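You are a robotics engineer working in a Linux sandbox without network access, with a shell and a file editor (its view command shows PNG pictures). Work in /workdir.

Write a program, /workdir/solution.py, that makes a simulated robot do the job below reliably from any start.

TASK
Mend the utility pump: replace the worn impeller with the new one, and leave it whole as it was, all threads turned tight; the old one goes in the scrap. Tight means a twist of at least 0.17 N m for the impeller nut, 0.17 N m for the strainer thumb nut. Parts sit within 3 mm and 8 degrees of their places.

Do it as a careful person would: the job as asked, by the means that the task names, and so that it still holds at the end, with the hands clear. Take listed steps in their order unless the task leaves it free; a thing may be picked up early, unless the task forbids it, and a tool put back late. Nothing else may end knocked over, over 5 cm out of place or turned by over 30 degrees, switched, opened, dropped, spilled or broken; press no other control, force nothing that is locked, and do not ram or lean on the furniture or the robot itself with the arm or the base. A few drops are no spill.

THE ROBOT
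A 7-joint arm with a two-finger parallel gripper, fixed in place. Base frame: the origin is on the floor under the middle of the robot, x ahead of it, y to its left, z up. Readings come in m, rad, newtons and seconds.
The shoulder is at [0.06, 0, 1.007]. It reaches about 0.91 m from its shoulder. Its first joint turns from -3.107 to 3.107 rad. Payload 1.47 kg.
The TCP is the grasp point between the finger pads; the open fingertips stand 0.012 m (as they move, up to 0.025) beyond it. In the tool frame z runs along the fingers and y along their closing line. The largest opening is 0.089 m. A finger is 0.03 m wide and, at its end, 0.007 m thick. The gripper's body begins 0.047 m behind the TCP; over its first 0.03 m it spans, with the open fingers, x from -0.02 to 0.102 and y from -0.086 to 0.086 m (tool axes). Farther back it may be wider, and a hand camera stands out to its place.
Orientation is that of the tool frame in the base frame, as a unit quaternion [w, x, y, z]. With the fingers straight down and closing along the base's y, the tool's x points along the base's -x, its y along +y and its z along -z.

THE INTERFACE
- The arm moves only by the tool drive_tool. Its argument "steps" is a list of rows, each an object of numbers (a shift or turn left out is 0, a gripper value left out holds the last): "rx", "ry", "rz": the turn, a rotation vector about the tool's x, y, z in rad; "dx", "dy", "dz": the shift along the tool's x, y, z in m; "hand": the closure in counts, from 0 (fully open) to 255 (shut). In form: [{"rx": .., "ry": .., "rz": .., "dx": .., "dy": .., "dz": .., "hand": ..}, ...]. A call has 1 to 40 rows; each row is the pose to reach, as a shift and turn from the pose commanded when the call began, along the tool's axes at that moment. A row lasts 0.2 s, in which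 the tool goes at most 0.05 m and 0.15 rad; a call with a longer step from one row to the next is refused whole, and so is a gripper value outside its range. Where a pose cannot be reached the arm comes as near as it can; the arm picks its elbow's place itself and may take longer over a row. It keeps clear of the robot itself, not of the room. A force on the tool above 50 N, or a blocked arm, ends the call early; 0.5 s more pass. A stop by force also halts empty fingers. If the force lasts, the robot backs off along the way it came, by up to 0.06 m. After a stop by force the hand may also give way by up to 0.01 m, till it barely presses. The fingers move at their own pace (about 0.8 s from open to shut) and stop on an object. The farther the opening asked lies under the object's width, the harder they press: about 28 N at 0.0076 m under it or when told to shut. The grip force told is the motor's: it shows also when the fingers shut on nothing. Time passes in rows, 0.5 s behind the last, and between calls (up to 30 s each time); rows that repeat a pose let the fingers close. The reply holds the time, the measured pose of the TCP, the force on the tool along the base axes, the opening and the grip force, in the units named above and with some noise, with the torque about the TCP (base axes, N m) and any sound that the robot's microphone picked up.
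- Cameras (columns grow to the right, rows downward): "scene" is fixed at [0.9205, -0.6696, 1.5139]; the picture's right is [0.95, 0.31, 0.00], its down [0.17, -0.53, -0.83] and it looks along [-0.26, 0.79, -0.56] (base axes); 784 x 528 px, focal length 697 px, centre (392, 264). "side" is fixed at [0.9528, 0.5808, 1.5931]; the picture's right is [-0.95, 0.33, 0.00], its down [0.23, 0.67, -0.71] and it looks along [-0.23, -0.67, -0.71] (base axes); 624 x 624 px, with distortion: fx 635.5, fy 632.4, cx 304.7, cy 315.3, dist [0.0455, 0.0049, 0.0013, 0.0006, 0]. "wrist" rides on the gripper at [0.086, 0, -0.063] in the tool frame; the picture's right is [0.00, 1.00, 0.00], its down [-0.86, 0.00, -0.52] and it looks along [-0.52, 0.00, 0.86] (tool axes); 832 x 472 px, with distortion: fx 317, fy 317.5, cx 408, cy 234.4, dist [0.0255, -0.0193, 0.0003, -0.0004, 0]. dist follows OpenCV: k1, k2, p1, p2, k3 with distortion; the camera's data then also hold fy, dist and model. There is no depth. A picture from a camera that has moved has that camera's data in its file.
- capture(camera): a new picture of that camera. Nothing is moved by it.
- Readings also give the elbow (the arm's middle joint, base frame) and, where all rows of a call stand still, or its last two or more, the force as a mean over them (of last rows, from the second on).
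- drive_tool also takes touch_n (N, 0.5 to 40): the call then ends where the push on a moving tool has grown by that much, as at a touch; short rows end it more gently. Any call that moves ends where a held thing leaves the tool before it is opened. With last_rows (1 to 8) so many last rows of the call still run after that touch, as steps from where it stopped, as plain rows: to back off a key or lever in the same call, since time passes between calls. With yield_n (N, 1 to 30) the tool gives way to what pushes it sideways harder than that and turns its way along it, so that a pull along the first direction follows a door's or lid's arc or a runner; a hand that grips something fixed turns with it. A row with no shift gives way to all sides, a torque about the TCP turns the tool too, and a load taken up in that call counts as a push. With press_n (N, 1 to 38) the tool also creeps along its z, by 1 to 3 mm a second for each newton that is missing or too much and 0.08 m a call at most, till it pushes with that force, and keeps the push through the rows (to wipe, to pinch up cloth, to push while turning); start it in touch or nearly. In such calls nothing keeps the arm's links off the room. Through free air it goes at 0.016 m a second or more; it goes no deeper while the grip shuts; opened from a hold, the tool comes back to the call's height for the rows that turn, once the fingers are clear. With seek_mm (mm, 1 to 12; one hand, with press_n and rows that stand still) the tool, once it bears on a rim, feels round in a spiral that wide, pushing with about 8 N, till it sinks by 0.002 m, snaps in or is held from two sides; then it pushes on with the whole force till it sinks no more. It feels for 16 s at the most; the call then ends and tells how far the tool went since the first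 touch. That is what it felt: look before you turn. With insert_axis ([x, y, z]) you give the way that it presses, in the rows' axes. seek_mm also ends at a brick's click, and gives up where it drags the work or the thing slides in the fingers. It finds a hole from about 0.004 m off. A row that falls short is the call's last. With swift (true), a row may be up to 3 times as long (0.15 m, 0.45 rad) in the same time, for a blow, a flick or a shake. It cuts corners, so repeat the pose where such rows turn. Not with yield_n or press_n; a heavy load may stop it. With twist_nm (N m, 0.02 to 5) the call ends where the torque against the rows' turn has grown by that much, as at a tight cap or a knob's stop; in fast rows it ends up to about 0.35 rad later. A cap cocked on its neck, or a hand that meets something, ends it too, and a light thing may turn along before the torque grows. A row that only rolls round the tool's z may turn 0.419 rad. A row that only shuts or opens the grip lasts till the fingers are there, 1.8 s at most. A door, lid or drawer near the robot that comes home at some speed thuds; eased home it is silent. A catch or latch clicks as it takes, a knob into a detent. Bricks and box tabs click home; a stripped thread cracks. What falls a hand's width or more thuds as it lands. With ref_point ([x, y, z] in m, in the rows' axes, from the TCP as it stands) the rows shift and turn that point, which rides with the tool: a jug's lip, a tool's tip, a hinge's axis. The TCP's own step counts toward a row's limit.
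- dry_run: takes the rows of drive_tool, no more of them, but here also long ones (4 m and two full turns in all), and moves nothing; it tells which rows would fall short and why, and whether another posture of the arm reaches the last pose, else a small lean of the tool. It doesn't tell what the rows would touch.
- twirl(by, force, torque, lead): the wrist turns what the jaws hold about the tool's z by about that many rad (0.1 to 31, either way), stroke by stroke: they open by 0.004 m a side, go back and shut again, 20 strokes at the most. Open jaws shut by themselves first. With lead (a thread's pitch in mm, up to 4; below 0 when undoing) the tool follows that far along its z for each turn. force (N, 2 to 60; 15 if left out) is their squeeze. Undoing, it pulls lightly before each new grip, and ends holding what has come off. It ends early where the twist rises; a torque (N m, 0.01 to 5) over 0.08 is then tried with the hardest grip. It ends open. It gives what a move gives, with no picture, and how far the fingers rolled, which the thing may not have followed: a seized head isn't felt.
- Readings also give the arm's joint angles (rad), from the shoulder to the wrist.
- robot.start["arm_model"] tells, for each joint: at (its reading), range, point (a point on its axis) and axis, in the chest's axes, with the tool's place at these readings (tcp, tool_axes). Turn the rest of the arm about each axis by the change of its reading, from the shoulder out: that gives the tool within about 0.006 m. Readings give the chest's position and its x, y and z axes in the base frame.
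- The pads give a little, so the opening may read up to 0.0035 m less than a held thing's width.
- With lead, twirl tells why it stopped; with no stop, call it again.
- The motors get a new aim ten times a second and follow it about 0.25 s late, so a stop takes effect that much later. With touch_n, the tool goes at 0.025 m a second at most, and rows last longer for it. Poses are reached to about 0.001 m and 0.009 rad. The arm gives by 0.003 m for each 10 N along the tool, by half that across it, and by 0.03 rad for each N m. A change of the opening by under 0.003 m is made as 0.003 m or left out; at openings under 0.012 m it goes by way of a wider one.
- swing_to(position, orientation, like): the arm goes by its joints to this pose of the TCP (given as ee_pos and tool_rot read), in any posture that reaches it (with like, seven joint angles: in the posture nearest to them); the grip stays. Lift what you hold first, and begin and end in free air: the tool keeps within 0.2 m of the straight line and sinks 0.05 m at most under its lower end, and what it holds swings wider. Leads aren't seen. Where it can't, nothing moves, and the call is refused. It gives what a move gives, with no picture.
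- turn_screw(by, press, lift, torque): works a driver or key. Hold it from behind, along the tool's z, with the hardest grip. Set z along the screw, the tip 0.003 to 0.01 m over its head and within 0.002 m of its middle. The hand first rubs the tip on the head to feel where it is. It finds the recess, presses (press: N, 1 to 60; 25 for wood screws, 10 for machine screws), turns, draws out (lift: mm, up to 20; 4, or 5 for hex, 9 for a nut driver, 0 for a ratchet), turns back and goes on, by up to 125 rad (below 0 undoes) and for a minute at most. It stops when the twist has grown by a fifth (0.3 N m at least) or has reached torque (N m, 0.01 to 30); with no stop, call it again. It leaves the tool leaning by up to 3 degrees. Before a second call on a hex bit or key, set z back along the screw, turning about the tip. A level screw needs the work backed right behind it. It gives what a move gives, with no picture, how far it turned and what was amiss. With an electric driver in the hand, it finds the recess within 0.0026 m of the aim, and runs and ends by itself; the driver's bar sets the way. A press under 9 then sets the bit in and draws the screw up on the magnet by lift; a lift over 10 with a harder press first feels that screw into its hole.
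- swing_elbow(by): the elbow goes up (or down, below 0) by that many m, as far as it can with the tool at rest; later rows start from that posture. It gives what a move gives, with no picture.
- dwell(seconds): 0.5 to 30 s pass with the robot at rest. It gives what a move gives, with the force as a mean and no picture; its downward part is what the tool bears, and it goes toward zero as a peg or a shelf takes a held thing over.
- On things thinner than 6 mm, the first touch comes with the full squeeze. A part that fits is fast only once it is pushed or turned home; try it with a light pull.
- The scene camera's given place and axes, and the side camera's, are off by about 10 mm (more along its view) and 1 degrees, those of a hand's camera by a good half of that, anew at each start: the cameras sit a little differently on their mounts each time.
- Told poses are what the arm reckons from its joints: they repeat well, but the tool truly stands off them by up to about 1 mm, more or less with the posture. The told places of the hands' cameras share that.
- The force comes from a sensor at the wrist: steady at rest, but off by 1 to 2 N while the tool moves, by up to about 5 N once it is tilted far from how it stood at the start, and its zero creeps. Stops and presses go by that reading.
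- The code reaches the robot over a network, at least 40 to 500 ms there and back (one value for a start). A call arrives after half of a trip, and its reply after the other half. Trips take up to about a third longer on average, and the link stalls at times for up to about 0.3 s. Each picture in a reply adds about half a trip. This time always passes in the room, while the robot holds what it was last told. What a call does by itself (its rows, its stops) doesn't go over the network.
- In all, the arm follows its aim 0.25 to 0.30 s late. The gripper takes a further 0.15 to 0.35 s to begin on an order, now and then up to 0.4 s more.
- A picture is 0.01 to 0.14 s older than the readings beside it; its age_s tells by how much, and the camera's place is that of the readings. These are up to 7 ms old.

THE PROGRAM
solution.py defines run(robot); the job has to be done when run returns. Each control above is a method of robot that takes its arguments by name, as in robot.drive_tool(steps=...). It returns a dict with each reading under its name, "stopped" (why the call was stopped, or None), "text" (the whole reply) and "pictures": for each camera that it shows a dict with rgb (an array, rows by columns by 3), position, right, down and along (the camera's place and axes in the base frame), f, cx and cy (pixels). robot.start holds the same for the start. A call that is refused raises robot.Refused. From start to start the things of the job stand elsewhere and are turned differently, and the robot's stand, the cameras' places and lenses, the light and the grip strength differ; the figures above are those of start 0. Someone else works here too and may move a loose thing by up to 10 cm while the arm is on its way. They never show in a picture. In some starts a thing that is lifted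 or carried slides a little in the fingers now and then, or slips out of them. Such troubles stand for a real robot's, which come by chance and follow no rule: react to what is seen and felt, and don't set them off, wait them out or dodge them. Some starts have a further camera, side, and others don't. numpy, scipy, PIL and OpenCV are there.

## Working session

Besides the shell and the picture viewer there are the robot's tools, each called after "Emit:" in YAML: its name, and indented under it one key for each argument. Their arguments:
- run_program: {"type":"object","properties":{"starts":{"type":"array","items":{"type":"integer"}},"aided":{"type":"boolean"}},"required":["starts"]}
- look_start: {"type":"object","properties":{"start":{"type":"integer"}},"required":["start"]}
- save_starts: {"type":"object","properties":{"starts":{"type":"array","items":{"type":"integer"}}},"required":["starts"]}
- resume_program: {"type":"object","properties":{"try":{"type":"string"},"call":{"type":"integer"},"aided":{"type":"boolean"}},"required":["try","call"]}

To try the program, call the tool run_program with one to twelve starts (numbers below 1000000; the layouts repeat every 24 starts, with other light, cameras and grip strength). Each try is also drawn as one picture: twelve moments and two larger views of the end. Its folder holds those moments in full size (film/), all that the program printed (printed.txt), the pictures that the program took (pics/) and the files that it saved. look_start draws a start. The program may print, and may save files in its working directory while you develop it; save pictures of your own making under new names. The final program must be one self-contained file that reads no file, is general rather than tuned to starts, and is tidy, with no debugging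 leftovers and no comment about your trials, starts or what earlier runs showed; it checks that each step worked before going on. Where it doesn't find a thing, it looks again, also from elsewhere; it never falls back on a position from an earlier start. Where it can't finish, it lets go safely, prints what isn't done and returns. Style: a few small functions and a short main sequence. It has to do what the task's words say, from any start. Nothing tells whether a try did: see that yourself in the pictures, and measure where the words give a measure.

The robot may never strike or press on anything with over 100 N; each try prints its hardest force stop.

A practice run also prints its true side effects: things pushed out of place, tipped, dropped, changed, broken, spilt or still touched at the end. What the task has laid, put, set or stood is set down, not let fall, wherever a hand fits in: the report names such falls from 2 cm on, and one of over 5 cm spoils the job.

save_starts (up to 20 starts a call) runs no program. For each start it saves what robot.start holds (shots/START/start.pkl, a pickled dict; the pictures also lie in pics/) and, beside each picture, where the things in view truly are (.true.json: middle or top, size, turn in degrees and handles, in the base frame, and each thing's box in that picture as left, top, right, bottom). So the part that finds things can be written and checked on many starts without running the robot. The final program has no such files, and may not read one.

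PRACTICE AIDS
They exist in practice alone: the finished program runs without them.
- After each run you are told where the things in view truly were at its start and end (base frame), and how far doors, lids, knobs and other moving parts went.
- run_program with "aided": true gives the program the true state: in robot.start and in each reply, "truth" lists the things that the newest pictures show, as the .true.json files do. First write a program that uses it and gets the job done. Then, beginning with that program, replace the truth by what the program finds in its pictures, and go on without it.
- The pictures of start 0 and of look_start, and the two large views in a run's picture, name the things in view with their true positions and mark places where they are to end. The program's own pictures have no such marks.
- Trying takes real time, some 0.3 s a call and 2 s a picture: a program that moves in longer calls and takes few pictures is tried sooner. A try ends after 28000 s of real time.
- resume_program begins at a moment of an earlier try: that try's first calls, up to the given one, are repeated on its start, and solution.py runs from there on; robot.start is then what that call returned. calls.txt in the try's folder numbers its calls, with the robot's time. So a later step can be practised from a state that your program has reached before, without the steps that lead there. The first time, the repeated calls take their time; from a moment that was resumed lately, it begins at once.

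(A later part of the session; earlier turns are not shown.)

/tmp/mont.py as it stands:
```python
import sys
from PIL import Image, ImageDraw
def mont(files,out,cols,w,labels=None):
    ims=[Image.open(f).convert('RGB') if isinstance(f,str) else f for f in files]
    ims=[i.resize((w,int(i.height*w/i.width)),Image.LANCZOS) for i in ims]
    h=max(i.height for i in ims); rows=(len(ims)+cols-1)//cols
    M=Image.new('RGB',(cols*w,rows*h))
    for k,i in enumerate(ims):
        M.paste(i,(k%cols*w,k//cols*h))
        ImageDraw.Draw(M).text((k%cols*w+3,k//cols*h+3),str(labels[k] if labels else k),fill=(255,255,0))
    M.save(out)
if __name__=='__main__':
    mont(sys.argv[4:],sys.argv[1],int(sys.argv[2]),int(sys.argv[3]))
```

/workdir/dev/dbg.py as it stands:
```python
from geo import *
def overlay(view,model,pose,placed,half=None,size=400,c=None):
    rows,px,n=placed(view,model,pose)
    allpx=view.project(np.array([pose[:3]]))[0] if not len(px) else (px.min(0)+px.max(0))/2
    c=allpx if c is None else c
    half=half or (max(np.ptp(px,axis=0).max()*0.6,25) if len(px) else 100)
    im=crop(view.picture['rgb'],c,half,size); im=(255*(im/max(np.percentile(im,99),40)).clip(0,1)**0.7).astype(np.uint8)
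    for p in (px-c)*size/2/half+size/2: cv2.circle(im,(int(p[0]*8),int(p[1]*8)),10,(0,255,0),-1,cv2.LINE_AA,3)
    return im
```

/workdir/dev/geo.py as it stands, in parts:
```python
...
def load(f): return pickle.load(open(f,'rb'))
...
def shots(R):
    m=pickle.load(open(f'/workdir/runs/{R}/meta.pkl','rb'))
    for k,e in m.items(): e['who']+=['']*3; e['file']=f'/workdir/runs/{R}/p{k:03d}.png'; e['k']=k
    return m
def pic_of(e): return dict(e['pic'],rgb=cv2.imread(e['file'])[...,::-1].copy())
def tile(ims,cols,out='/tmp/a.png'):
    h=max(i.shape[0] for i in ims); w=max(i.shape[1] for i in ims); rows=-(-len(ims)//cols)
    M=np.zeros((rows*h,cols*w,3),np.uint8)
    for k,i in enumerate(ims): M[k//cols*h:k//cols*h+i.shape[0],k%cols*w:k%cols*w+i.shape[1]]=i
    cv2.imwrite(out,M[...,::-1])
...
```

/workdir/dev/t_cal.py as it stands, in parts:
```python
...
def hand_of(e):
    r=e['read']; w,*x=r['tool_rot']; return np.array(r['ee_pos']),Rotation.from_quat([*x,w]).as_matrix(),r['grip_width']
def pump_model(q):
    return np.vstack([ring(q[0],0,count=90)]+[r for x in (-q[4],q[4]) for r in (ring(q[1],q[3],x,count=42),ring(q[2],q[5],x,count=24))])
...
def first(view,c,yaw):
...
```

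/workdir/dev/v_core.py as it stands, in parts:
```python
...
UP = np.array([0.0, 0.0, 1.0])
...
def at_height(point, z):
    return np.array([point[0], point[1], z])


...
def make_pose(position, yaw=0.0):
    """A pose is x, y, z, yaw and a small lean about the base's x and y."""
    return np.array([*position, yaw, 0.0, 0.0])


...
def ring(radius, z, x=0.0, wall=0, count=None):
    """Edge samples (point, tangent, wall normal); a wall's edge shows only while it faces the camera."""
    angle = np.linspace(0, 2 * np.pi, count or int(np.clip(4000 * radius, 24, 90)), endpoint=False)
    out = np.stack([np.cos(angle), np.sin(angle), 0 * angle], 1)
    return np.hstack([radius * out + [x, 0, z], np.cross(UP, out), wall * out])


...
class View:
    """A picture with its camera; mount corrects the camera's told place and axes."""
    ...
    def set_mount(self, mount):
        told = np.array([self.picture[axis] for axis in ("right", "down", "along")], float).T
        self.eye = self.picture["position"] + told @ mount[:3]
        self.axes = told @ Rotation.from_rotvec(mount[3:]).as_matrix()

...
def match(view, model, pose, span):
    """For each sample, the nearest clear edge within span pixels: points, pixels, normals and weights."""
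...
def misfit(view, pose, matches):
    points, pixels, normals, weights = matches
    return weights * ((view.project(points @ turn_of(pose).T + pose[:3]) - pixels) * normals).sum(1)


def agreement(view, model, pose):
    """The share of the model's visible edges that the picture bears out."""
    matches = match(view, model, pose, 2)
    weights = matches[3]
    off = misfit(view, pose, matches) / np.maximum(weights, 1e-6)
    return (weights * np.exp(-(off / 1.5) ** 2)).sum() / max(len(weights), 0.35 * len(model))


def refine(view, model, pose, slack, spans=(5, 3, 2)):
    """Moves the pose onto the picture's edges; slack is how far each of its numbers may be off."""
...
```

```bash
cd /workdir; ls runs/011_start2 | head -100 | tr '\n' ' '; python3 - <<'E'
import sys; sys.path.insert(0,'dev')
from geo import *
m=shots('011_start2')
for k,e in m.items(): print(k,e['part'],e['who'][1:3],np.round(e['read']['ee_pos'],3),e['read']['grip_width'])
E
```

```text
calls.txt film film.png log.txt meta.pkl p002.png p004.png p006.png p008.png p011.png p013.png p015.png p017.png p019.png p021.png p023.png p025.png p032.png p036.png p039.png p042.png p046.png p053.png p056.png p059.png p062.png p065.png p069.png p071.png p073.png p076.png p079.png p082.png p086.png p088.png p090.png p093.png p096.png p099.png p103.png p105.png p107.png p110.png p113.png p116.png p123.png p126.png p129.png p132.png p136.png p140.png p142.png p144.png p146.png p151.png p154.png p157.png p160.png p163.png p165.png p167.png p170.png p174.png p177.png p180.png p183.png p186.png p188.png p191.png p194.png p200.png p202.png p205.png p208.png p211.png p213.png p215.png p218.png p222.png p224.png p227.png p230.png p233.png p235.png p237.png p240.png p244.png p246.png p249.png p252.png p255.png p257.png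 p259.png p262.png p266.png p268.png p271.png p274.png p277.png p279.png 2  ['', ''] [ 0.47  -0.121  1.119] 0.0888
4  ['calib', ''] [ 0.47  -0.119  1.002] 0.0888
6  ['calib', ''] [ 0.469 -0.12   0.969] 0.0888
8  ['calib', ''] [ 0.47  -0.119  1.   ] 0.0888
11  ['calib', ''] [ 0.471 -0.12   0.97 ] 0.0888
13  ['calib', ''] [ 0.47 -0.12  1.  ] 0.0888
15  ['calib', ''] [ 0.47  -0.12   0.959] 0.0888
17  ['calib', ''] [ 0.44  -0.19   1.001] 0.0888
19  ['calib', ''] [ 0.44  -0.05   0.999] 0.0888
21  ['survey', ''] [ 0.389 -0.32   1.08 ] 0.0888
23  ['survey', ''] [0.39  0.031 1.077] 0.0888
25 strainer thumb nut ['remove', ''] [ 0.47  -0.064  0.97 ] 0.0352
32 strainer thumb nut ['rel', 'remove'] [ 0.471 -0.065  0.963] 0.0221
36 strainer thumb nut ['rel', 'put'] [ 0.288 -0.172  0.962] 0.0221
39 strainer thumb nut ['rel', 'put'] [ 0.287 -0.172  0.766] 0.0221
42 strainer thumb nut ['put', ''] [ 0.287 -0.172  0.826] 0.0352
46 strainer thumb nut ['remove', ''] [ 0.47  -0.175  0.971] 0.0352
53 strainer thumb nut ['rel', 'remove'] [ 0.47  -0.176  0.962] 0.0221
56 strainer thumb nut ['rel', 'put'] [ 0.316 -0.242  0.962] 0.0221
59 strainer thumb nut ['rel', 'put'] [ 0.318 -0.242  0.766] 0.0221
62 strainer thumb nut ['put', ''] [ 0.318 -0.241  0.826] 0.0352
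65 strainer foot ['remove', ''] [ 0.47 -0.12  0.97] 0.0323
69 strainer foot ['rel', 'remove'] [ 0.469 -0.12   0.932] 0.0141
71 strainer foot ['rel', 'remove'] [ 0.469 -0.12   0.994] 0.0141
73 strainer foot ['rel', 'put'] [0.466 0.091 0.993] 0.0141
76 strainer foot ['rel', 'put'] [0.466 0.09  0.798] 0.0141
79 strainer foot ['put', ''] [0.465 0.09  0.858] 0.0333
82 inlet filter sleeve ['remove', ''] [ 0.47 -0.12  0.97] 0.0723
86 inlet filter sleeve ['rel', 'remove'] [ 0.47 -0.12  0.9 ] 0.0568
88 inlet filter sleeve ['rel', 'remove'] [ 0.471 -0.12   0.96 ] 0.0568
90 inlet filter sleeve ['rel', 'put'] [0.324 0.1   0.961] 0.0568
93 inlet filter sleeve ['rel', 'put'] [0.325 0.1   0.766] 0.0568
96 inlet filter sleeve ['put', ''] [0.326 0.1   0.827] 0.0723
99 suction plate ['remove', ''] [ 0.47  -0.119  0.97 ] 0.0573
103 suction plate ['rel', 'remove'] [ 0.47  -0.121  0.9  ] 0.0387
105 suction plate ['rel', 'remove'] [ 0.47  -0.121  0.966] 0.0387
107 suction plate ['rel', 'put'] [0.635 0.1   0.966] 0.0387
110 suction plate ['rel', 'put'] [0.634 0.101 0.77 ] 0.0387
113 suction plate ['put', ''] [0.634 0.101 0.83 ] 0.0573
116 impeller nut ['remove', ''] [ 0.471 -0.121  0.97 ] 0.0333
123 impeller nut ['rel', 'remove'] [ 0.469 -0.12   0.963] 0.0203
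126 impeller nut ['rel', 'put'] [ 0.237 -0.231  0.962] 0.0203
129 impeller nut ['rel', 'put'] [ 0.237 -0.232  0.767] 0.0203
132 impeller nut ['put', ''] [ 0.237 -0.232  0.828] 0.0336
136 worn impeller ['remove', ''] [ 0.47  -0.12   0.971] 0.0336
140 worn impeller ['rel', 'remove'] [ 0.47  -0.12   0.895] 0.0203
142 worn impeller ['rel', 'remove'] [ 0.47  -0.12   0.977] 0.0203
144  ['', ''] [ 0.478 -0.287  0.97 ] 0.0203
146 worn impeller ['rel', ''] [ 0.478 -0.287  0.84 ] 0.0203
151  ['', ''] [ 0.477 -0.287  0.845] 0.0397
154 new impeller ['take', 'fit'] [ 0.325 -0.353  0.96 ] 0.0867
157 new impeller ['take', 'fit'] [ 0.324 -0.353  0.852] 0.0355
160 new impeller ['take', 'fit'] [ 0.325 -0.352  0.806] 0.0355
163 new impeller ['rel', 'take'] [ 0.326 -0.354  0.782] 0.0216
165 new impeller ['rel', 'take'] [ 0.324 -0.352  0.975] 0.0216
167 new impeller ['rel', 'fit'] [ 0.47  -0.12   0.978] 0.0216
170 new impeller ['rel', 'fit'] [ 0.471 -0.121  0.896] 0.0216
174 new impeller ['fit', ''] [ 0.471 -0.121  0.97 ] 0.0355
177 impeller nut ['take', 'fit'] [ 0.237 -0.232  0.96 ] 0.0872
180 impeller nut ['take', 'fit'] [ 0.238 -0.23   0.837] 0.0333
183 impeller nut ['take', 'fit'] [ 0.238 -0.23   0.791] 0.0333
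186 impeller nut ['rel', 'take'] [ 0.238 -0.232  0.768] 0.0203
188 impeller nut ['rel', 'take'] [ 0.238 -0.23   0.962] 0.0203
191 impeller nut ['rel', 'fit'] [ 0.47  -0.12   0.962] 0.0203
194 impeller nut ['rel', 'fit'] [ 0.47  -0.121  0.914] 0.0203
200 impeller nut ['fit', ''] [ 0.47  -0.121  0.97 ] 0.0317
202 suction plate ['take', 'fit'] [0.635 0.1   0.961] 0.0877
205 suction plate ['take', 'fit'] [0.633 0.102 0.841] 0.0563
208 suction plate ['take', 'fit'] [0.632 0.102 0.795] 0.0563
211 suction plate ['rel', 'take'] [0.634 0.102 0.77 ] 0.0387
213 suction plate ['rel', 'take'] [0.632 0.102 0.964] 0.0387
215 suction plate ['rel', 'fit'] [ 0.469 -0.119  0.966] 0.0387
218 suction plate ['rel', 'fit'] [ 0.47  -0.12   0.902] 0.0387
222 suction plate ['fit', ''] [ 0.471 -0.12   0.971] 0.0573
224 inlet filter sleeve ['take', 'fit'] [0.325 0.1   0.96 ] 0.0872
227 inlet filter sleeve ['take', 'fit'] [0.324 0.099 0.836] 0.0723
230 inlet filter sleeve ['take', 'fit'] [0.325 0.1   0.792] 0.0723
233 inlet filter sleeve ['rel', 'take'] [0.325 0.1   0.766] 0.0568
235 inlet filter sleeve ['rel', 'take'] [0.324 0.101 0.961] 0.0568
237 inlet filter sleeve ['rel', 'fit'] [ 0.47  -0.119  0.96 ] 0.0568
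240 inlet filter sleeve ['rel', 'fit'] [ 0.469 -0.121  0.896] 0.0568
244 inlet filter sleeve ['fit', ''] [ 0.469 -0.121  0.97 ] 0.0733
246 strainer foot ['take', 'fit'] [0.464 0.09  0.96 ] 0.0872
249 strainer foot ['take', 'fit'] [0.465 0.09  0.867] 0.0336
252 strainer foot ['take', 'fit'] [0.466 0.09  0.823] 0.0336
255 strainer foot ['rel', 'take'] [0.466 0.09  0.798] 0.0141
257 strainer foot ['rel', 'take'] [0.465 0.089 0.993] 0.0141
259 strainer foot ['rel', 'fit'] [ 0.47  -0.12   0.992] 0.0141
262 strainer foot ['rel', 'fit'] [ 0.47  -0.12   0.932] 0.0141
266 strainer foot ['fit', ''] [ 0.47  -0.121  0.97 ] 0.0333
268 strainer thumb nut ['take', 'fit'] [ 0.317 -0.241  0.961] 0.0877
271 strainer thumb nut ['take', 'fit'] [ 0.318 -0.24   0.837] 0.0355
274 strainer thumb nut ['take', 'fit'] [ 0.318 -0.241  0.792] 0.0355
277 strainer thumb nut ['rel', 'take'] [ 0.318 -0.242  0.767] 0.0221
279 strainer thumb nut ['rel', 'take'] [ 0.317 -0.241  0.962] 0.0221
281 strainer thumb nut ['rel', 'fit'] [ 0.471 -0.175  0.962] 0.0221
284 strainer thumb nut ['rel', 'fit'] [ 0.47  -0.177  0.938] 0.0221
290 strainer thumb nut ['fit', ''] [ 0.47  -0.176  0.97 ] 0.0344
293 strainer thumb nut ['take', 'fit'] [ 0.287 -0.172  0.96 ] 0.0872
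296 strainer thumb nut ['take', 'fit'] [ 0.285 -0.172  0.836] 0.0347
299 strainer thumb nut ['take', 'fit'] [ 0.285 -0.171  0.792] 0.0347
302 strainer thumb nut ['rel', 'take'] [ 0.286 -0.172  0.767] 0.0221
304 strainer thumb nut ['rel', 'take'] [ 0.286 -0.173  0.963] 0.0221
307 strainer thumb nut ['rel', 'fit'] [ 0.47  -0.064  0.962] 0.0221
310 strainer thumb nut ['rel', 'fit'] [ 0.47  -0.065  0.938] 0.0221
316 strainer thumb nut ['fit', ''] [ 0.471 -0.064  0.97 ] 0.0347
```

View /workdir/start0/pics/000_scene.png

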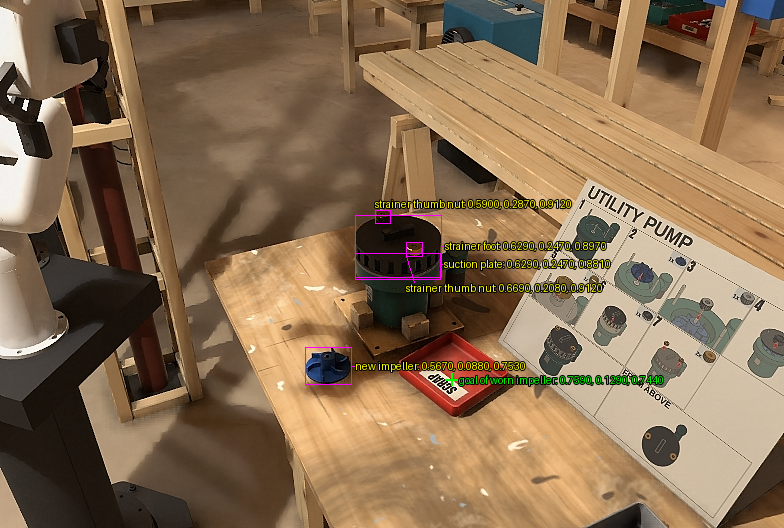

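```bash
cd /workdir/runs/011_start2; python3 /tmp/mont.py /tmp/a.png 4 480 p002.png p004.png p021.png p023.png p025.png p032.png p042.png p065.png p071.png p082.png p088.png p099.png p105.png p116.png p136.png p142.png p144.png p154.png p157.png p167.png p177.png p180.png p224.png p246.png
```

```text
(no output)
```

View /tmp/a.png

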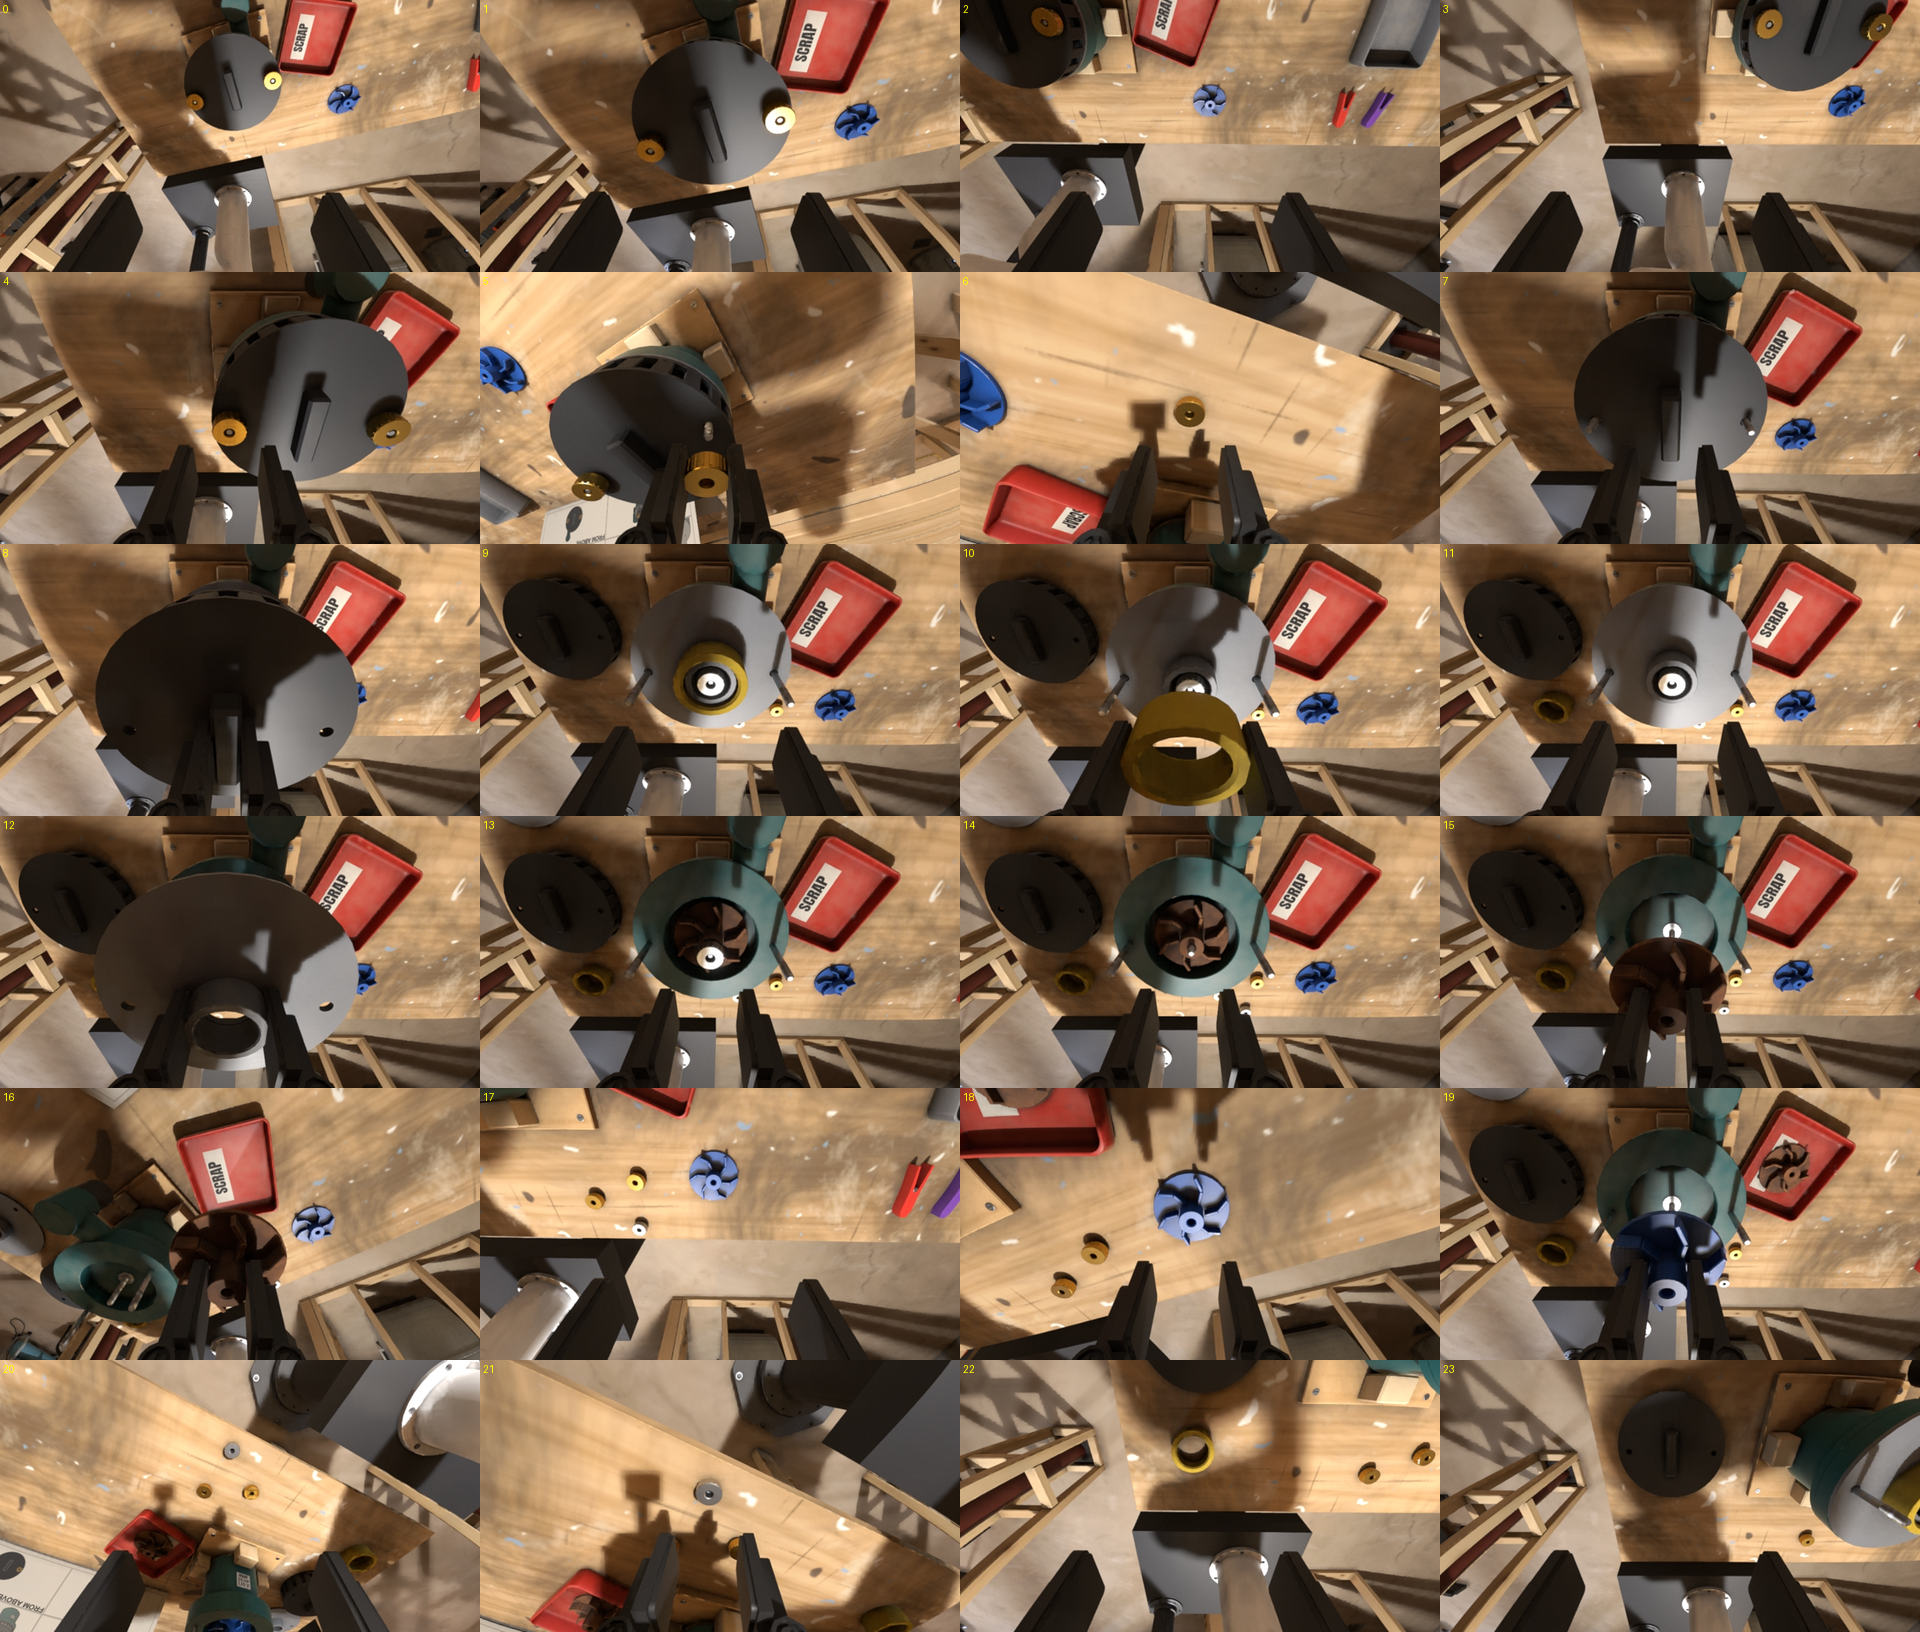

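```bash
cd /workdir/dev; cat > t_hand.py <<'E'
from t_cal import *
from dbg import overlay
mounts=pickle.load(open('mounts.pkl','rb'))
MOD={'strainer thumb nut':(np.vstack([ring(.0119,.0137,count=44),ring(.0033,.0137),ring(.0117,0.0005,wall=1,count=40)]),.027),
'impeller nut':(np.vstack([ring(.0111,.0137,count=44),ring(.0033,.0137)]),.027),
'inlet filter sleeve':(np.vstack([ring(.0292,.024),ring(.023,.024),ring(.0292,0,wall=1)]),.026),
'suction plate':(np.vstack([ring(.07,.004),ring(.0207,.022),ring(.0158,.022),ring(.0035,.004,.056),ring(.0035,.004,-.056)]),.03),
'strainer foot':(np.vstack([ring(.07,.031),ring(.0035,.031,.056),ring(.0035,.031,-.056)]),.058),
'new impeller':(np.vstack([ring(.0361,.0033),ring(.0109,.0257),ring(.0034,.0257)]),.0415)}
ims=[]
for R in mounts:
    m=shots(R); print(R,mounts[R][:3]*1e3)
    for e in m.values():
        if e['who'][1:3]!=['rel','take'] or e['read']['ee_pos'][2]<0.9 or e['part'] not in MOD: continue
        M,hold=MOD[e['part']]; tcp,ax,w=hand_of(e); v=View(pic_of(e),mounts[R],(tcp,ax,w))
        ts=[t for t in e['truth'] if t['name']==e['part']]
        if not ts: continue
        t=min(ts,key=lambda t:np.linalg.norm(np.array(t['centre'])-tcp))
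        yaw=np.arctan2(ax[1,0],ax[0,0])-np.pi/2
        p=refine(v,M,make_pose(tcp-hold*UP,yaw),[.003,.003,.002,.02,.01,.01],(10,6,4,3,2))
        print('  %-20s'%e['part'],'vision',ax.T@(p[:3]+hold*UP-tcp)*1e3,'truth',(ax.T@(np.array(t['centre'])-tcp)*1e3)[:2],'y-axis',ax[:2,1],'agr %.2f'%agreement(v,M,p))
        ims.append(overlay(v,M,p,placed,size=270))
tile(ims,7)
E
python3 t_hand.py
```

```text
011_start2 [ 4.14 -3.35 16.54]
  new impeller         vision [-0.3  -1.02 -0.68] truth [-0.4 -0.1] y-axis [-0.38 -0.93] agr 0.53
  impeller nut         vision [-3.55  1.32  3.01] truth [-0.06  0.23] y-axis [-0.43  0.9 ] agr 0.43
  suction plate        vision [ 0.   -1.32 -0.65] truth [ 0.56 -0.96] y-axis [ 0. -1.] agr 0.61
  inlet filter sleeve  vision [-0.31 -1.05  0.25] truth [ 0.64 -0.46] y-axis [-0. -1.] agr 0.45
  strainer foot        vision [ 0.05 -1.24 -0.3 ] truth [ 0.1  -0.77] y-axis [ 0. -1.] agr 0.79
  strainer thumb nut   vision [-10.     0.97   5.84] truth [-0.68 -0.31] y-axis [-0.62  0.79] agr 0.53
  strainer thumb nut   vision [-8.41  1.47  4.96] truth [-0.39  0.91] y-axis [-0.28  0.96] agr 0.52
011_start5 [ 2.82 -0.44 -4.35]
  new impeller         vision [ 1.31 -0.36  0.45] truth [-0.07 -0.84] y-axis [-1. -0.] agr 0.65
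  impeller nut         vision [-3.18 -1.59  1.02] truth [-1.   -0.22] y-axis [0.16 0.99] agr 0.46
  suction plate        vision [-0.81  1.73 -1.33] truth [0.67 0.65] y-axis [ 0.71 -0.71] agr 0.52
  inlet filter sleeve  vision [-1.66 -1.67  0.64] truth [-0.01 -0.28] y-axis [0.26 0.97] agr 0.58
  strainer foot        vision [-0.5   1.91 -1.07] truth [0.6  0.13] y-axis [ 0.71 -0.7 ] agr 0.82
  strainer thumb nut   vision [-5.52 -1.02  5.52] truth [ 1.3  -0.22] y-axis [-0.97  0.23] agr 0.49
  strainer thumb nut   vision [-7.48 -0.95  5.66] truth [-0.09 -0.01] y-axis [-0.99  0.17] agr 0.51
011_start16 [-2.82 -4.45 -4.15]
  new impeller         vision [-1.23 -0.57 -0.05] truth [ 0.35 -0.47] y-axis [-0.51 -0.86] agr 0.57
  impeller nut         vision [-3.45  1.87  2.75] truth [-0.35 -0.26] y-axis [-0.49  0.87] agr 0.46
  suction plate        vision [ 0.64 -0.77  1.28] truth [0.17 0.77] y-axis [ 1. -0.] agr 0.61
  inlet filter sleeve  vision [ 1.36 -1.93 -1.57] truth [-0.21  0.65] y-axis [ 1. -0.] agr 0.53
  strainer foot        vision [ 1.08 -1.49  0.38] truth [0.25 0.25] y-axis [ 1. -0.] agr 0.82
  strainer thumb nut   vision [-11.94   1.6    6.95] truth [-1.06 -0.02] y-axis [-0.56  0.83] agr 0.57
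  strainer thumb nut   vision [-7.6  -0.65  5.97] truth [0.53 1.02] y-axis [1. 0.] agr 0.69
011_start7 [ -0.08  -3.86 -10.82]
  new impeller         vision [-0.23 -0.63 -0.96] truth [-0.34 -0.13] y-axis [-0.9   0.44] agr 0.56
  impeller nut         vision [ 0.43  0.16 -1.78] truth [-0.06 -0.6 ] y-axis [-0.57  0.82] agr 0.53
  suction plate        vision [ 1.1  -0.93 -0.14] truth [-0.37  0.4 ] y-axis [-0.01 -1.  ] agr 0.62
  inlet filter sleeve  vision [-1.4   2.49 -0.53] truth [-0.12  0.23] y-axis [0.74 0.67] agr 0.59
  strainer foot        vision [ 1.97 -0.76 -1.08] truth [ 1.53 -0.3 ] y-axis [ 0. -1.] agr 0.78
  strainer thumb nut   vision [-7.28 -0.97  5.62] truth [-0.36  0.24] y-axis [ 0. -1.] agr 0.74
  strainer thumb nut   vision [-9.74 -1.09  8.1 ] truth [0.94 0.26] y-axis [ 0. -1.] agr 0.74
```

View /tmp/a.png

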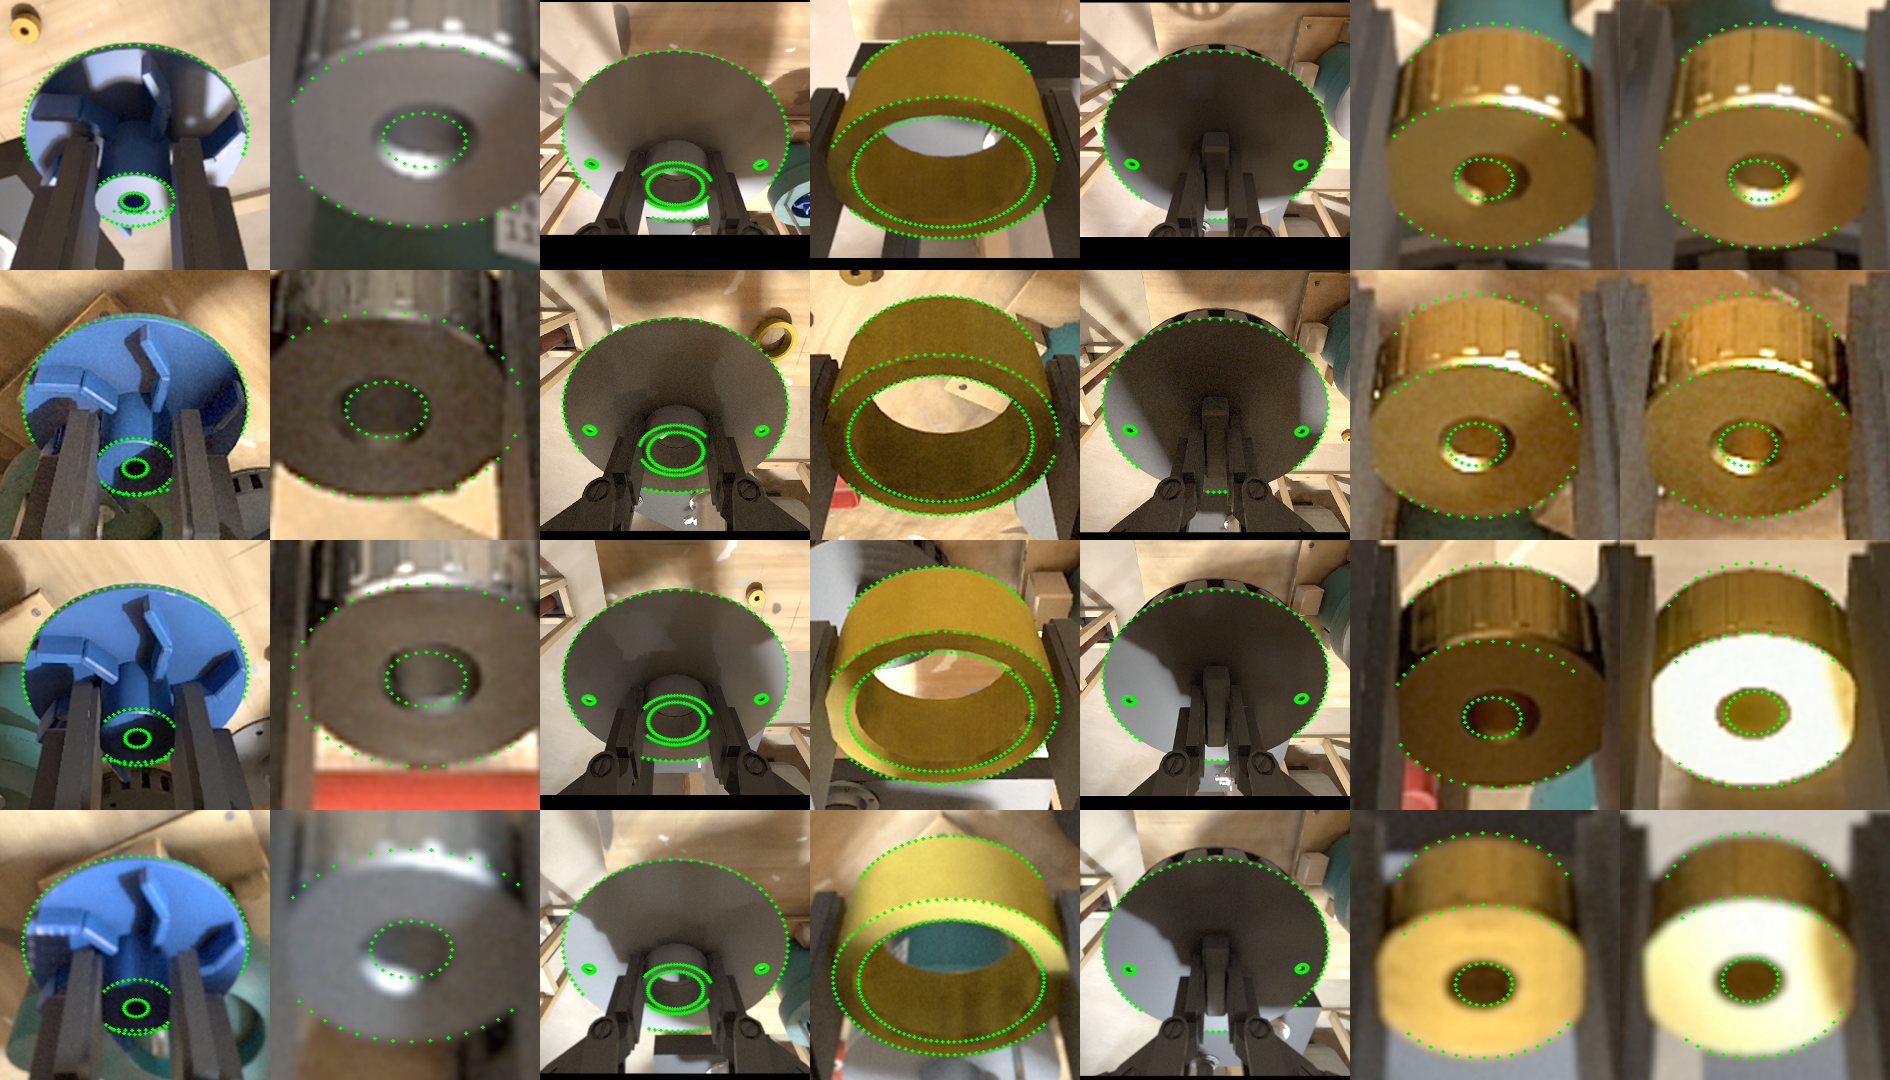

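```bash
cd /workdir/dev; cat > /tmp/t.py <<'E'
import sys; sys.path.insert(0,'/workdir/dev')
from t_cal import *
for R in ('011_start2','011_start5','011_start16','011_start7'):
    m=shots(R); print(R)
    A=[];b=[]
    for e in list(m.values()):
        tcp,ax,w=hand_of(e); p=e['pic']; d=np.array(p['position'])-tcp
        T=np.array([p[a] for a in ('right','down','along')]).T
        A.append(np.hstack([ax,np.eye(3)])); b.append(d)
        if e['who'][1]=='calib': print('  ',ax.T@d*1e3, Rotation.from_matrix(ax.T@T).as_rotvec()*57.3, p.get('age_s'))
    A=np.vstack(A); b=np.hstack(b); x=np.linalg.lstsq(A[:,:5],b,rcond=None)[0]; print(' fit',x*1e3,'res',np.std(A[:,:5]@x-b)*1e3)
print(e['pic'])
E
python3 /tmp/t.py; head -c 1500 /workdir/runs/011_start2/calls.txt
```

```text
011_start2
   [ 84.86  -0.97 -62.5 ] [-24.44 -24.48  87.53] 0.027
   [ 84.77  -0.08 -63.53] [-24.31 -24.48  87.6 ] 0.043
   [ 85.79   1.47 -63.24] [-24.49 -24.35  87.59] 0.026
   [ 86.96  -1.45 -63.14] [-24.36 -24.39  87.53] 0.024
   [ 87.75  -0.05 -63.14] [-24.33 -24.38  87.46] 0.03
   [ 85.25  -1.75 -62.96] [-24.56 -24.34  87.48] 0.052
   [ 86.28  -1.6  -62.47] [-24.56 -24.5   87.53] 0.03
   [ 85.8   -1.75 -63.41] [-24.39 -24.42  87.51] 0.033
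 fit [ 86.2   -0.02 -63.14  -0.46   1.47] res 0.22662870740214522
011_start5
   [ 85.42   1.86 -62.68] [-24.52 -24.47  87.48] 0.116
   [ 87.56   0.88 -63.21] [-24.47 -24.42  87.38] 0.103
   [ 87.95  -0.49 -63.11] [-24.48 -24.3   87.55] 0.088
   [ 84.36   0.45 -63.18] [-24.23 -24.45  87.61] 0.104
   [ 85.36  -1.37 -63.43] [-24.36 -24.38  87.63] 0.096
   [ 85.22   1.49 -63.04] [-24.33 -24.36  87.43] 0.118
   [ 85.06   1.29 -62.71] [-24.51 -24.39  87.5 ] 0.1
   [ 85.15   1.74 -63.06] [-24.39 -24.45  87.52] 0.117
 fit [ 86.15  -0.03 -63.1    0.36  -1.88] res 0.27789704247822267
011_start16
   [ 86.85  -1.73 -62.55] [-24.46 -24.41  87.54] 0.025
   [ 84.94  -1.73 -63.23] [-24.45 -24.28  87.44] 0.049
   [ 84.54  -0.37 -63.01] [-24.35 -24.31  87.45] 0.024
   [ 88.29   0.45 -63.47] [-24.44 -24.47  87.67] 0.034
   [ 86.83   2.08 -62.83] [-24.39 -24.59  87.66] 0.048
   [ 87.17  -2.14 -63.33] [-24.53 -24.33  87.43] 0.025
   [ 87.98  -1.07 -63.12] [-24.63 -24.38  87.72] 0.023
   [ 87.82  -1.57 -63.06] [-24.37 -24.43  87.46] 0.031
 fit [ 86.1    0.   -63.11  -1.4    1.5 ] res 0.3063163465404945
011_start7
   [ 87.35  -1.16 -62.02] [-24.55 -24.55  87.5 ] 0.024
   [ 85.88  -2.13 -62.87] [-24.5  -24.4   87.58] 0.04
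   [ 84.34  -0.45 -63.13] [-24.31 -24.39  87.57] 0.033
   [ 87.88   0.94 -62.89] [-24.31 -24.51  87.69] 0.043
   [ 86.46   2.1  -63.  ] [-24.39 -24.48  87.56] 0.05
   [ 87.54  -1.38 -63.54] [-24.52 -24.33  87.54] 0.043
   [ 87.55  -0.88 -63.05] [-24.38 -24.43  87.59] 0.043
   [ 87.48  -1.24 -63.29] [-24.35 -24.44  87.6 ] 0.036
 fit [ 86.18   0.01 -63.12   1.57   1.03] res 0.22801345798840733
{'position': array([ 0.61, -0.01,  1.03]), 'right': array([ 0., -1., -0.]), 'down': array([-0.85, -0.  ,  0.52]), 'along': array([-0.52,  0.  , -0.85]), 'f': 317.0, 'cx': 408.0, 'cy': 234.4, 'fy': 317.5, 'dist': array([ 0.03, -0.02,  0.  , -0.  ,  0.  ]), 'model': 'radial', 'age_s': 0.047}
1 3.4 s swing_to
2 3.4 s capture
3 4.7 s drive_tool
4 4.8 s capture
5 7.2 s drive_tool
6 7.3 s capture
7 9.8 s drive_tool
8 9.8 s capture
9 14.5 s drive_tool
10 16.3 s drive_tool
11 16.4 s capture
12 18.9 s drive_tool
13 18.9 s capture
14 23.0 s drive_tool
15 23.1 s capture
16 24.3 s drive_tool
17 24.4 s capture
18 25.9 s drive_tool
19 25.9 s capture
20 28.2 s drive_tool
21 28.3 s capture
22 30.9 s drive_tool
23 30.9 s capture
24 32.9 s drive_tool
25 33.0 s capture
26 33.8 s drive_tool
27 35.2 s drive_tool
28 108.3 s twirl
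29 182.8 s twirl
30 227.7 s twirl
31 228.7 s drive_tool
32 228.8 s capture
33 233.4 s drive_tool
34 238.0 s drive_tool
35 239.2 s drive_tool
36 239.3 s capture
37 241.0 s drive_tool
38 242.4 s drive_tool
39 242.5 s capture
40 243.8 s drive_tool
41 244.8 s drive_tool
42 244.8 s capture
43 246.3 s drive_tool
44 250.9 s drive_tool
45 251.9 s drive_tool
46 252.0 s capture
47 252.9 s drive_tool
48 254.2 s drive_tool
49 327.2 s twirl
50 402.3 s twirl
51 447.5 s twirl
52 448.5 s drive_tool
53 448.6 s capture
54 453.2 s drive_tool
55 457.2 s drive_tool
56 457.3 s capture
57 459.0 s drive_tool
58 460.5 s drive_tool
59 460.5 s capture
60 461.8 s drive_tool
61 462.8 s drive_tool
62 462.9 s capture
63 464.4 s drive_tool
64 469.0 s drive_tool
65 469.0 s capture
66 469.9 s drive_tool
67 471.3 s drive_tool
68 472.7 s drive_tool
69 472.8 s capture
70 474.4 s drive_tool
71 474.5 s capture
72 476.4 s drive_tool
73 476.4 s capture
74 478.1 s drive_tool
75 479.6 s drive_tool
7
```

```bash
cd /workdir/dev; cat > /tmp/t.py <<'E'
import sys; sys.path.insert(0,'/workdir/dev')
from t_cal import *
e=list(shots('011_start2').values())[3]; print(repr(e['pic']['position'].tolist()),e['pic']['down'].tolist(),e['read'])
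for R in ('011_start2','011_start5','011_start16','011_start7'):
    m=shots(R); es=[e for e in m.values() if e['who'][1]=='calib']
    t=[t for t in es[0]['truth'] if t['name']=='strainer foot'][0]; c=at_height(t['centre'],0.905); yaw=np.radians(t['yaw'])
    T0=Rotation.from_rotvec(np.radians([-24.43,-24.43,87.53])).as_matrix()
    V0=[View(pic_of(e),hand=hand_of(e)) for e in es]; M=pump_model(Q); poses0=[first(v,c,yaw) for v in V0]
    ms0=[match(v,M,p,2) for v,p in zip(V0,poses0)]
    for mode in ('pic','tcp+picaxes','tcp+tcpaxes'):
        V=[]
        for e in es:
            p=pic_of(e); tcp,ax,w=hand_of(e); T=np.array([p[a] for a in ('right','down','along')]).T
            if mode=='tcp+picaxes': p['position']=tcp+T@T0.T@np.array([.0862,0,-.0631])
            if mode=='tcp+tcpaxes':
                p['position']=tcp+ax@np.array([.0862,0,-.0631]); p['right'],p['down'],p['along']=(ax@T0).T
            V.append(View(p,hand=(tcp,ax,w)))
        x=np.zeros(9); ms=ms0
        def unpack(x):
            for v in V: v.set_mount(x[:6]*[.005,.005,.005,.01,.01,.01])
            return make_pose(c+[x[6]*.01,x[7]*.01,0],yaw+x[8]*.05)
        for it in range(3):
            r=least_squares(lambda x:np.concatenate([misfit(v,p,a) for p in [unpack(x)] for v,a in zip(V,ms)]+[x*.3]),x,loss='soft_l1',f_scale=.5); x=r.x
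            p=unpack(x); ms=[match(v,M,p,2) for v in V]
        pv=np.array([(refine(v,M,p,[.005,.005,0,0,0,0])-p)[:2]*1e3 for v in V])
        print(R,'%-12s'%mode,'mount',x[:3]*5,x[3:6]*.573,'pump',x[6:8]*10,'cost %.1f'%r.cost,'per view sd %.3f'%pv.std())
E
python3 /tmp/t.py; grep -n "capture" -m3 /workdir/runs/003_start0/printed.txt; cat /workdir/dev/e1.py
```

```text
[0.4007, -0.1697, 1.064] [0.6781, 0.5248, 0.5146] {'ee_pos': [0.4699, -0.1193, 1.0005], 'tool_rot': [0.0, -0.321, 0.947, -0.005], 'grip_width': 0.0888, 'grip_force': 0.0, 't': 9.8, 'joint angles': [-0.367, -0.166, 0.082, 2.124, 0.007, 1.178, 2.201]}
011_start2 pic          mount [ 3.98 -3.42 16.39] [-0.13  0.27 -0.38] pump [-0.45  0.59] cost 312.7 per view sd 0.130
011_start2 tcp+picaxes  mount [ 3.73 -3.54 16.41] [-0.16  0.31 -0.14] pump [ 0.01 -0.91] cost 308.9 per view sd 0.165
011_start2 tcp+tcpaxes  mount [ 3.49 -3.77 16.46] [-0.21  0.41 -0.23] pump [ 0.1  -0.94] cost 309.9 per view sd 0.185
011_start5 pic          mount [ 2.76 -1.03 -4.5 ] [-0.44  0.45 -0.19] pump [ 0.19 -2.21] cost 295.3 per view sd 0.116
011_start5 tcp+picaxes  mount [ 2.36 -1.14 -4.46] [-0.47  0.58 -0.17] pump [-0.14 -0.44] cost 287.1 per view sd 0.092
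011_start5 tcp+tcpaxes  mount [ 2.15 -1.39 -4.41] [-0.52  0.65 -0.18] pump [-0.01 -0.45] cost 286.8 per view sd 0.100
011_start16 pic          mount [-2.75 -5.18 -4.55] [-0.28 -0.04  0.45] pump [-1.48  1.13] cost 286.4 per view sd 0.127
011_start16 tcp+picaxes  mount [-2.67 -4.9  -4.64] [-0.17 -0.1   0.51] pump [-0.17 -0.15] cost 309.6 per view sd 0.183
011_start16 tcp+tcpaxes  mount [-2.96 -5.14 -4.49] [-0.23 -0.    0.47] pump [-0.25 -0.11] cost 334.4 per view sd 0.315
011_start7 pic          mount [  0.16  -4.33 -11.47] [-0.82 -0.15  0.44] pump [1.5  1.56] cost 318.4 per view sd 0.153
011_start7 tcp+picaxes  mount [  0.19  -4.57 -11.27] [-0.89 -0.18  0.48] pump [-0.04  0.57] cost 330.0 per view sd 0.184
011_start7 tcp+tcpaxes  mount [  0.47  -4.58 -11.3 ] [-0.87 -0.26  0.48] pump [0.07 0.58] cost 325.8 per view sd 0.163
def run(robot):
    A=Arm(robot)
    print(robot.start.keys()); print(robot.start['truth'])
    c=np.array([0.629,0.247,0]); u=np.array([.7071,-.7071,0]); v=np.array([.7071,.7071,0]); z=np.array([0,0,1.])
    yaw=np.arctan2(-v[1],-v[0])
    A.go(c+1.05*z,down(yaw)); A.show(); print(A.r.keys(), A.r['pictures'].keys()); print(A.r['text'])
    A.snap('a1')
    A.go(c+0.97*z); A.show(); A.snap('a2')
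    A.go(c+0.97*z,down(yaw-np.pi/2)); A.show(); A.snap('a3')
    A.go(c+1.08*z,down(yaw)); A.show()
    A.go(c+1.08*z+0.22*u+0.05*v); A.show(); A.snap('a4')
    A.go(c+1.0*z+0.22*u+0.05*v,down(yaw)@Rot.from_rotvec([0,-0.2,0]).as_matrix()); A.show(); A.snap('a5')
    A.go(c+1.08*z+0.22*u+0.05*v,down(yaw))
    A.go(np.array([0.567,0.088,0.95]));A.go(np.array([0.567,0.088,0.82])); A.show(); A.snap('a6')
    for w in (0,50,100,150,200,230,255):
        A.grip(w); print(w,A.r['grip_width'],A.r['grip_force'],A.r['t'])
    A.snap('a7')
```

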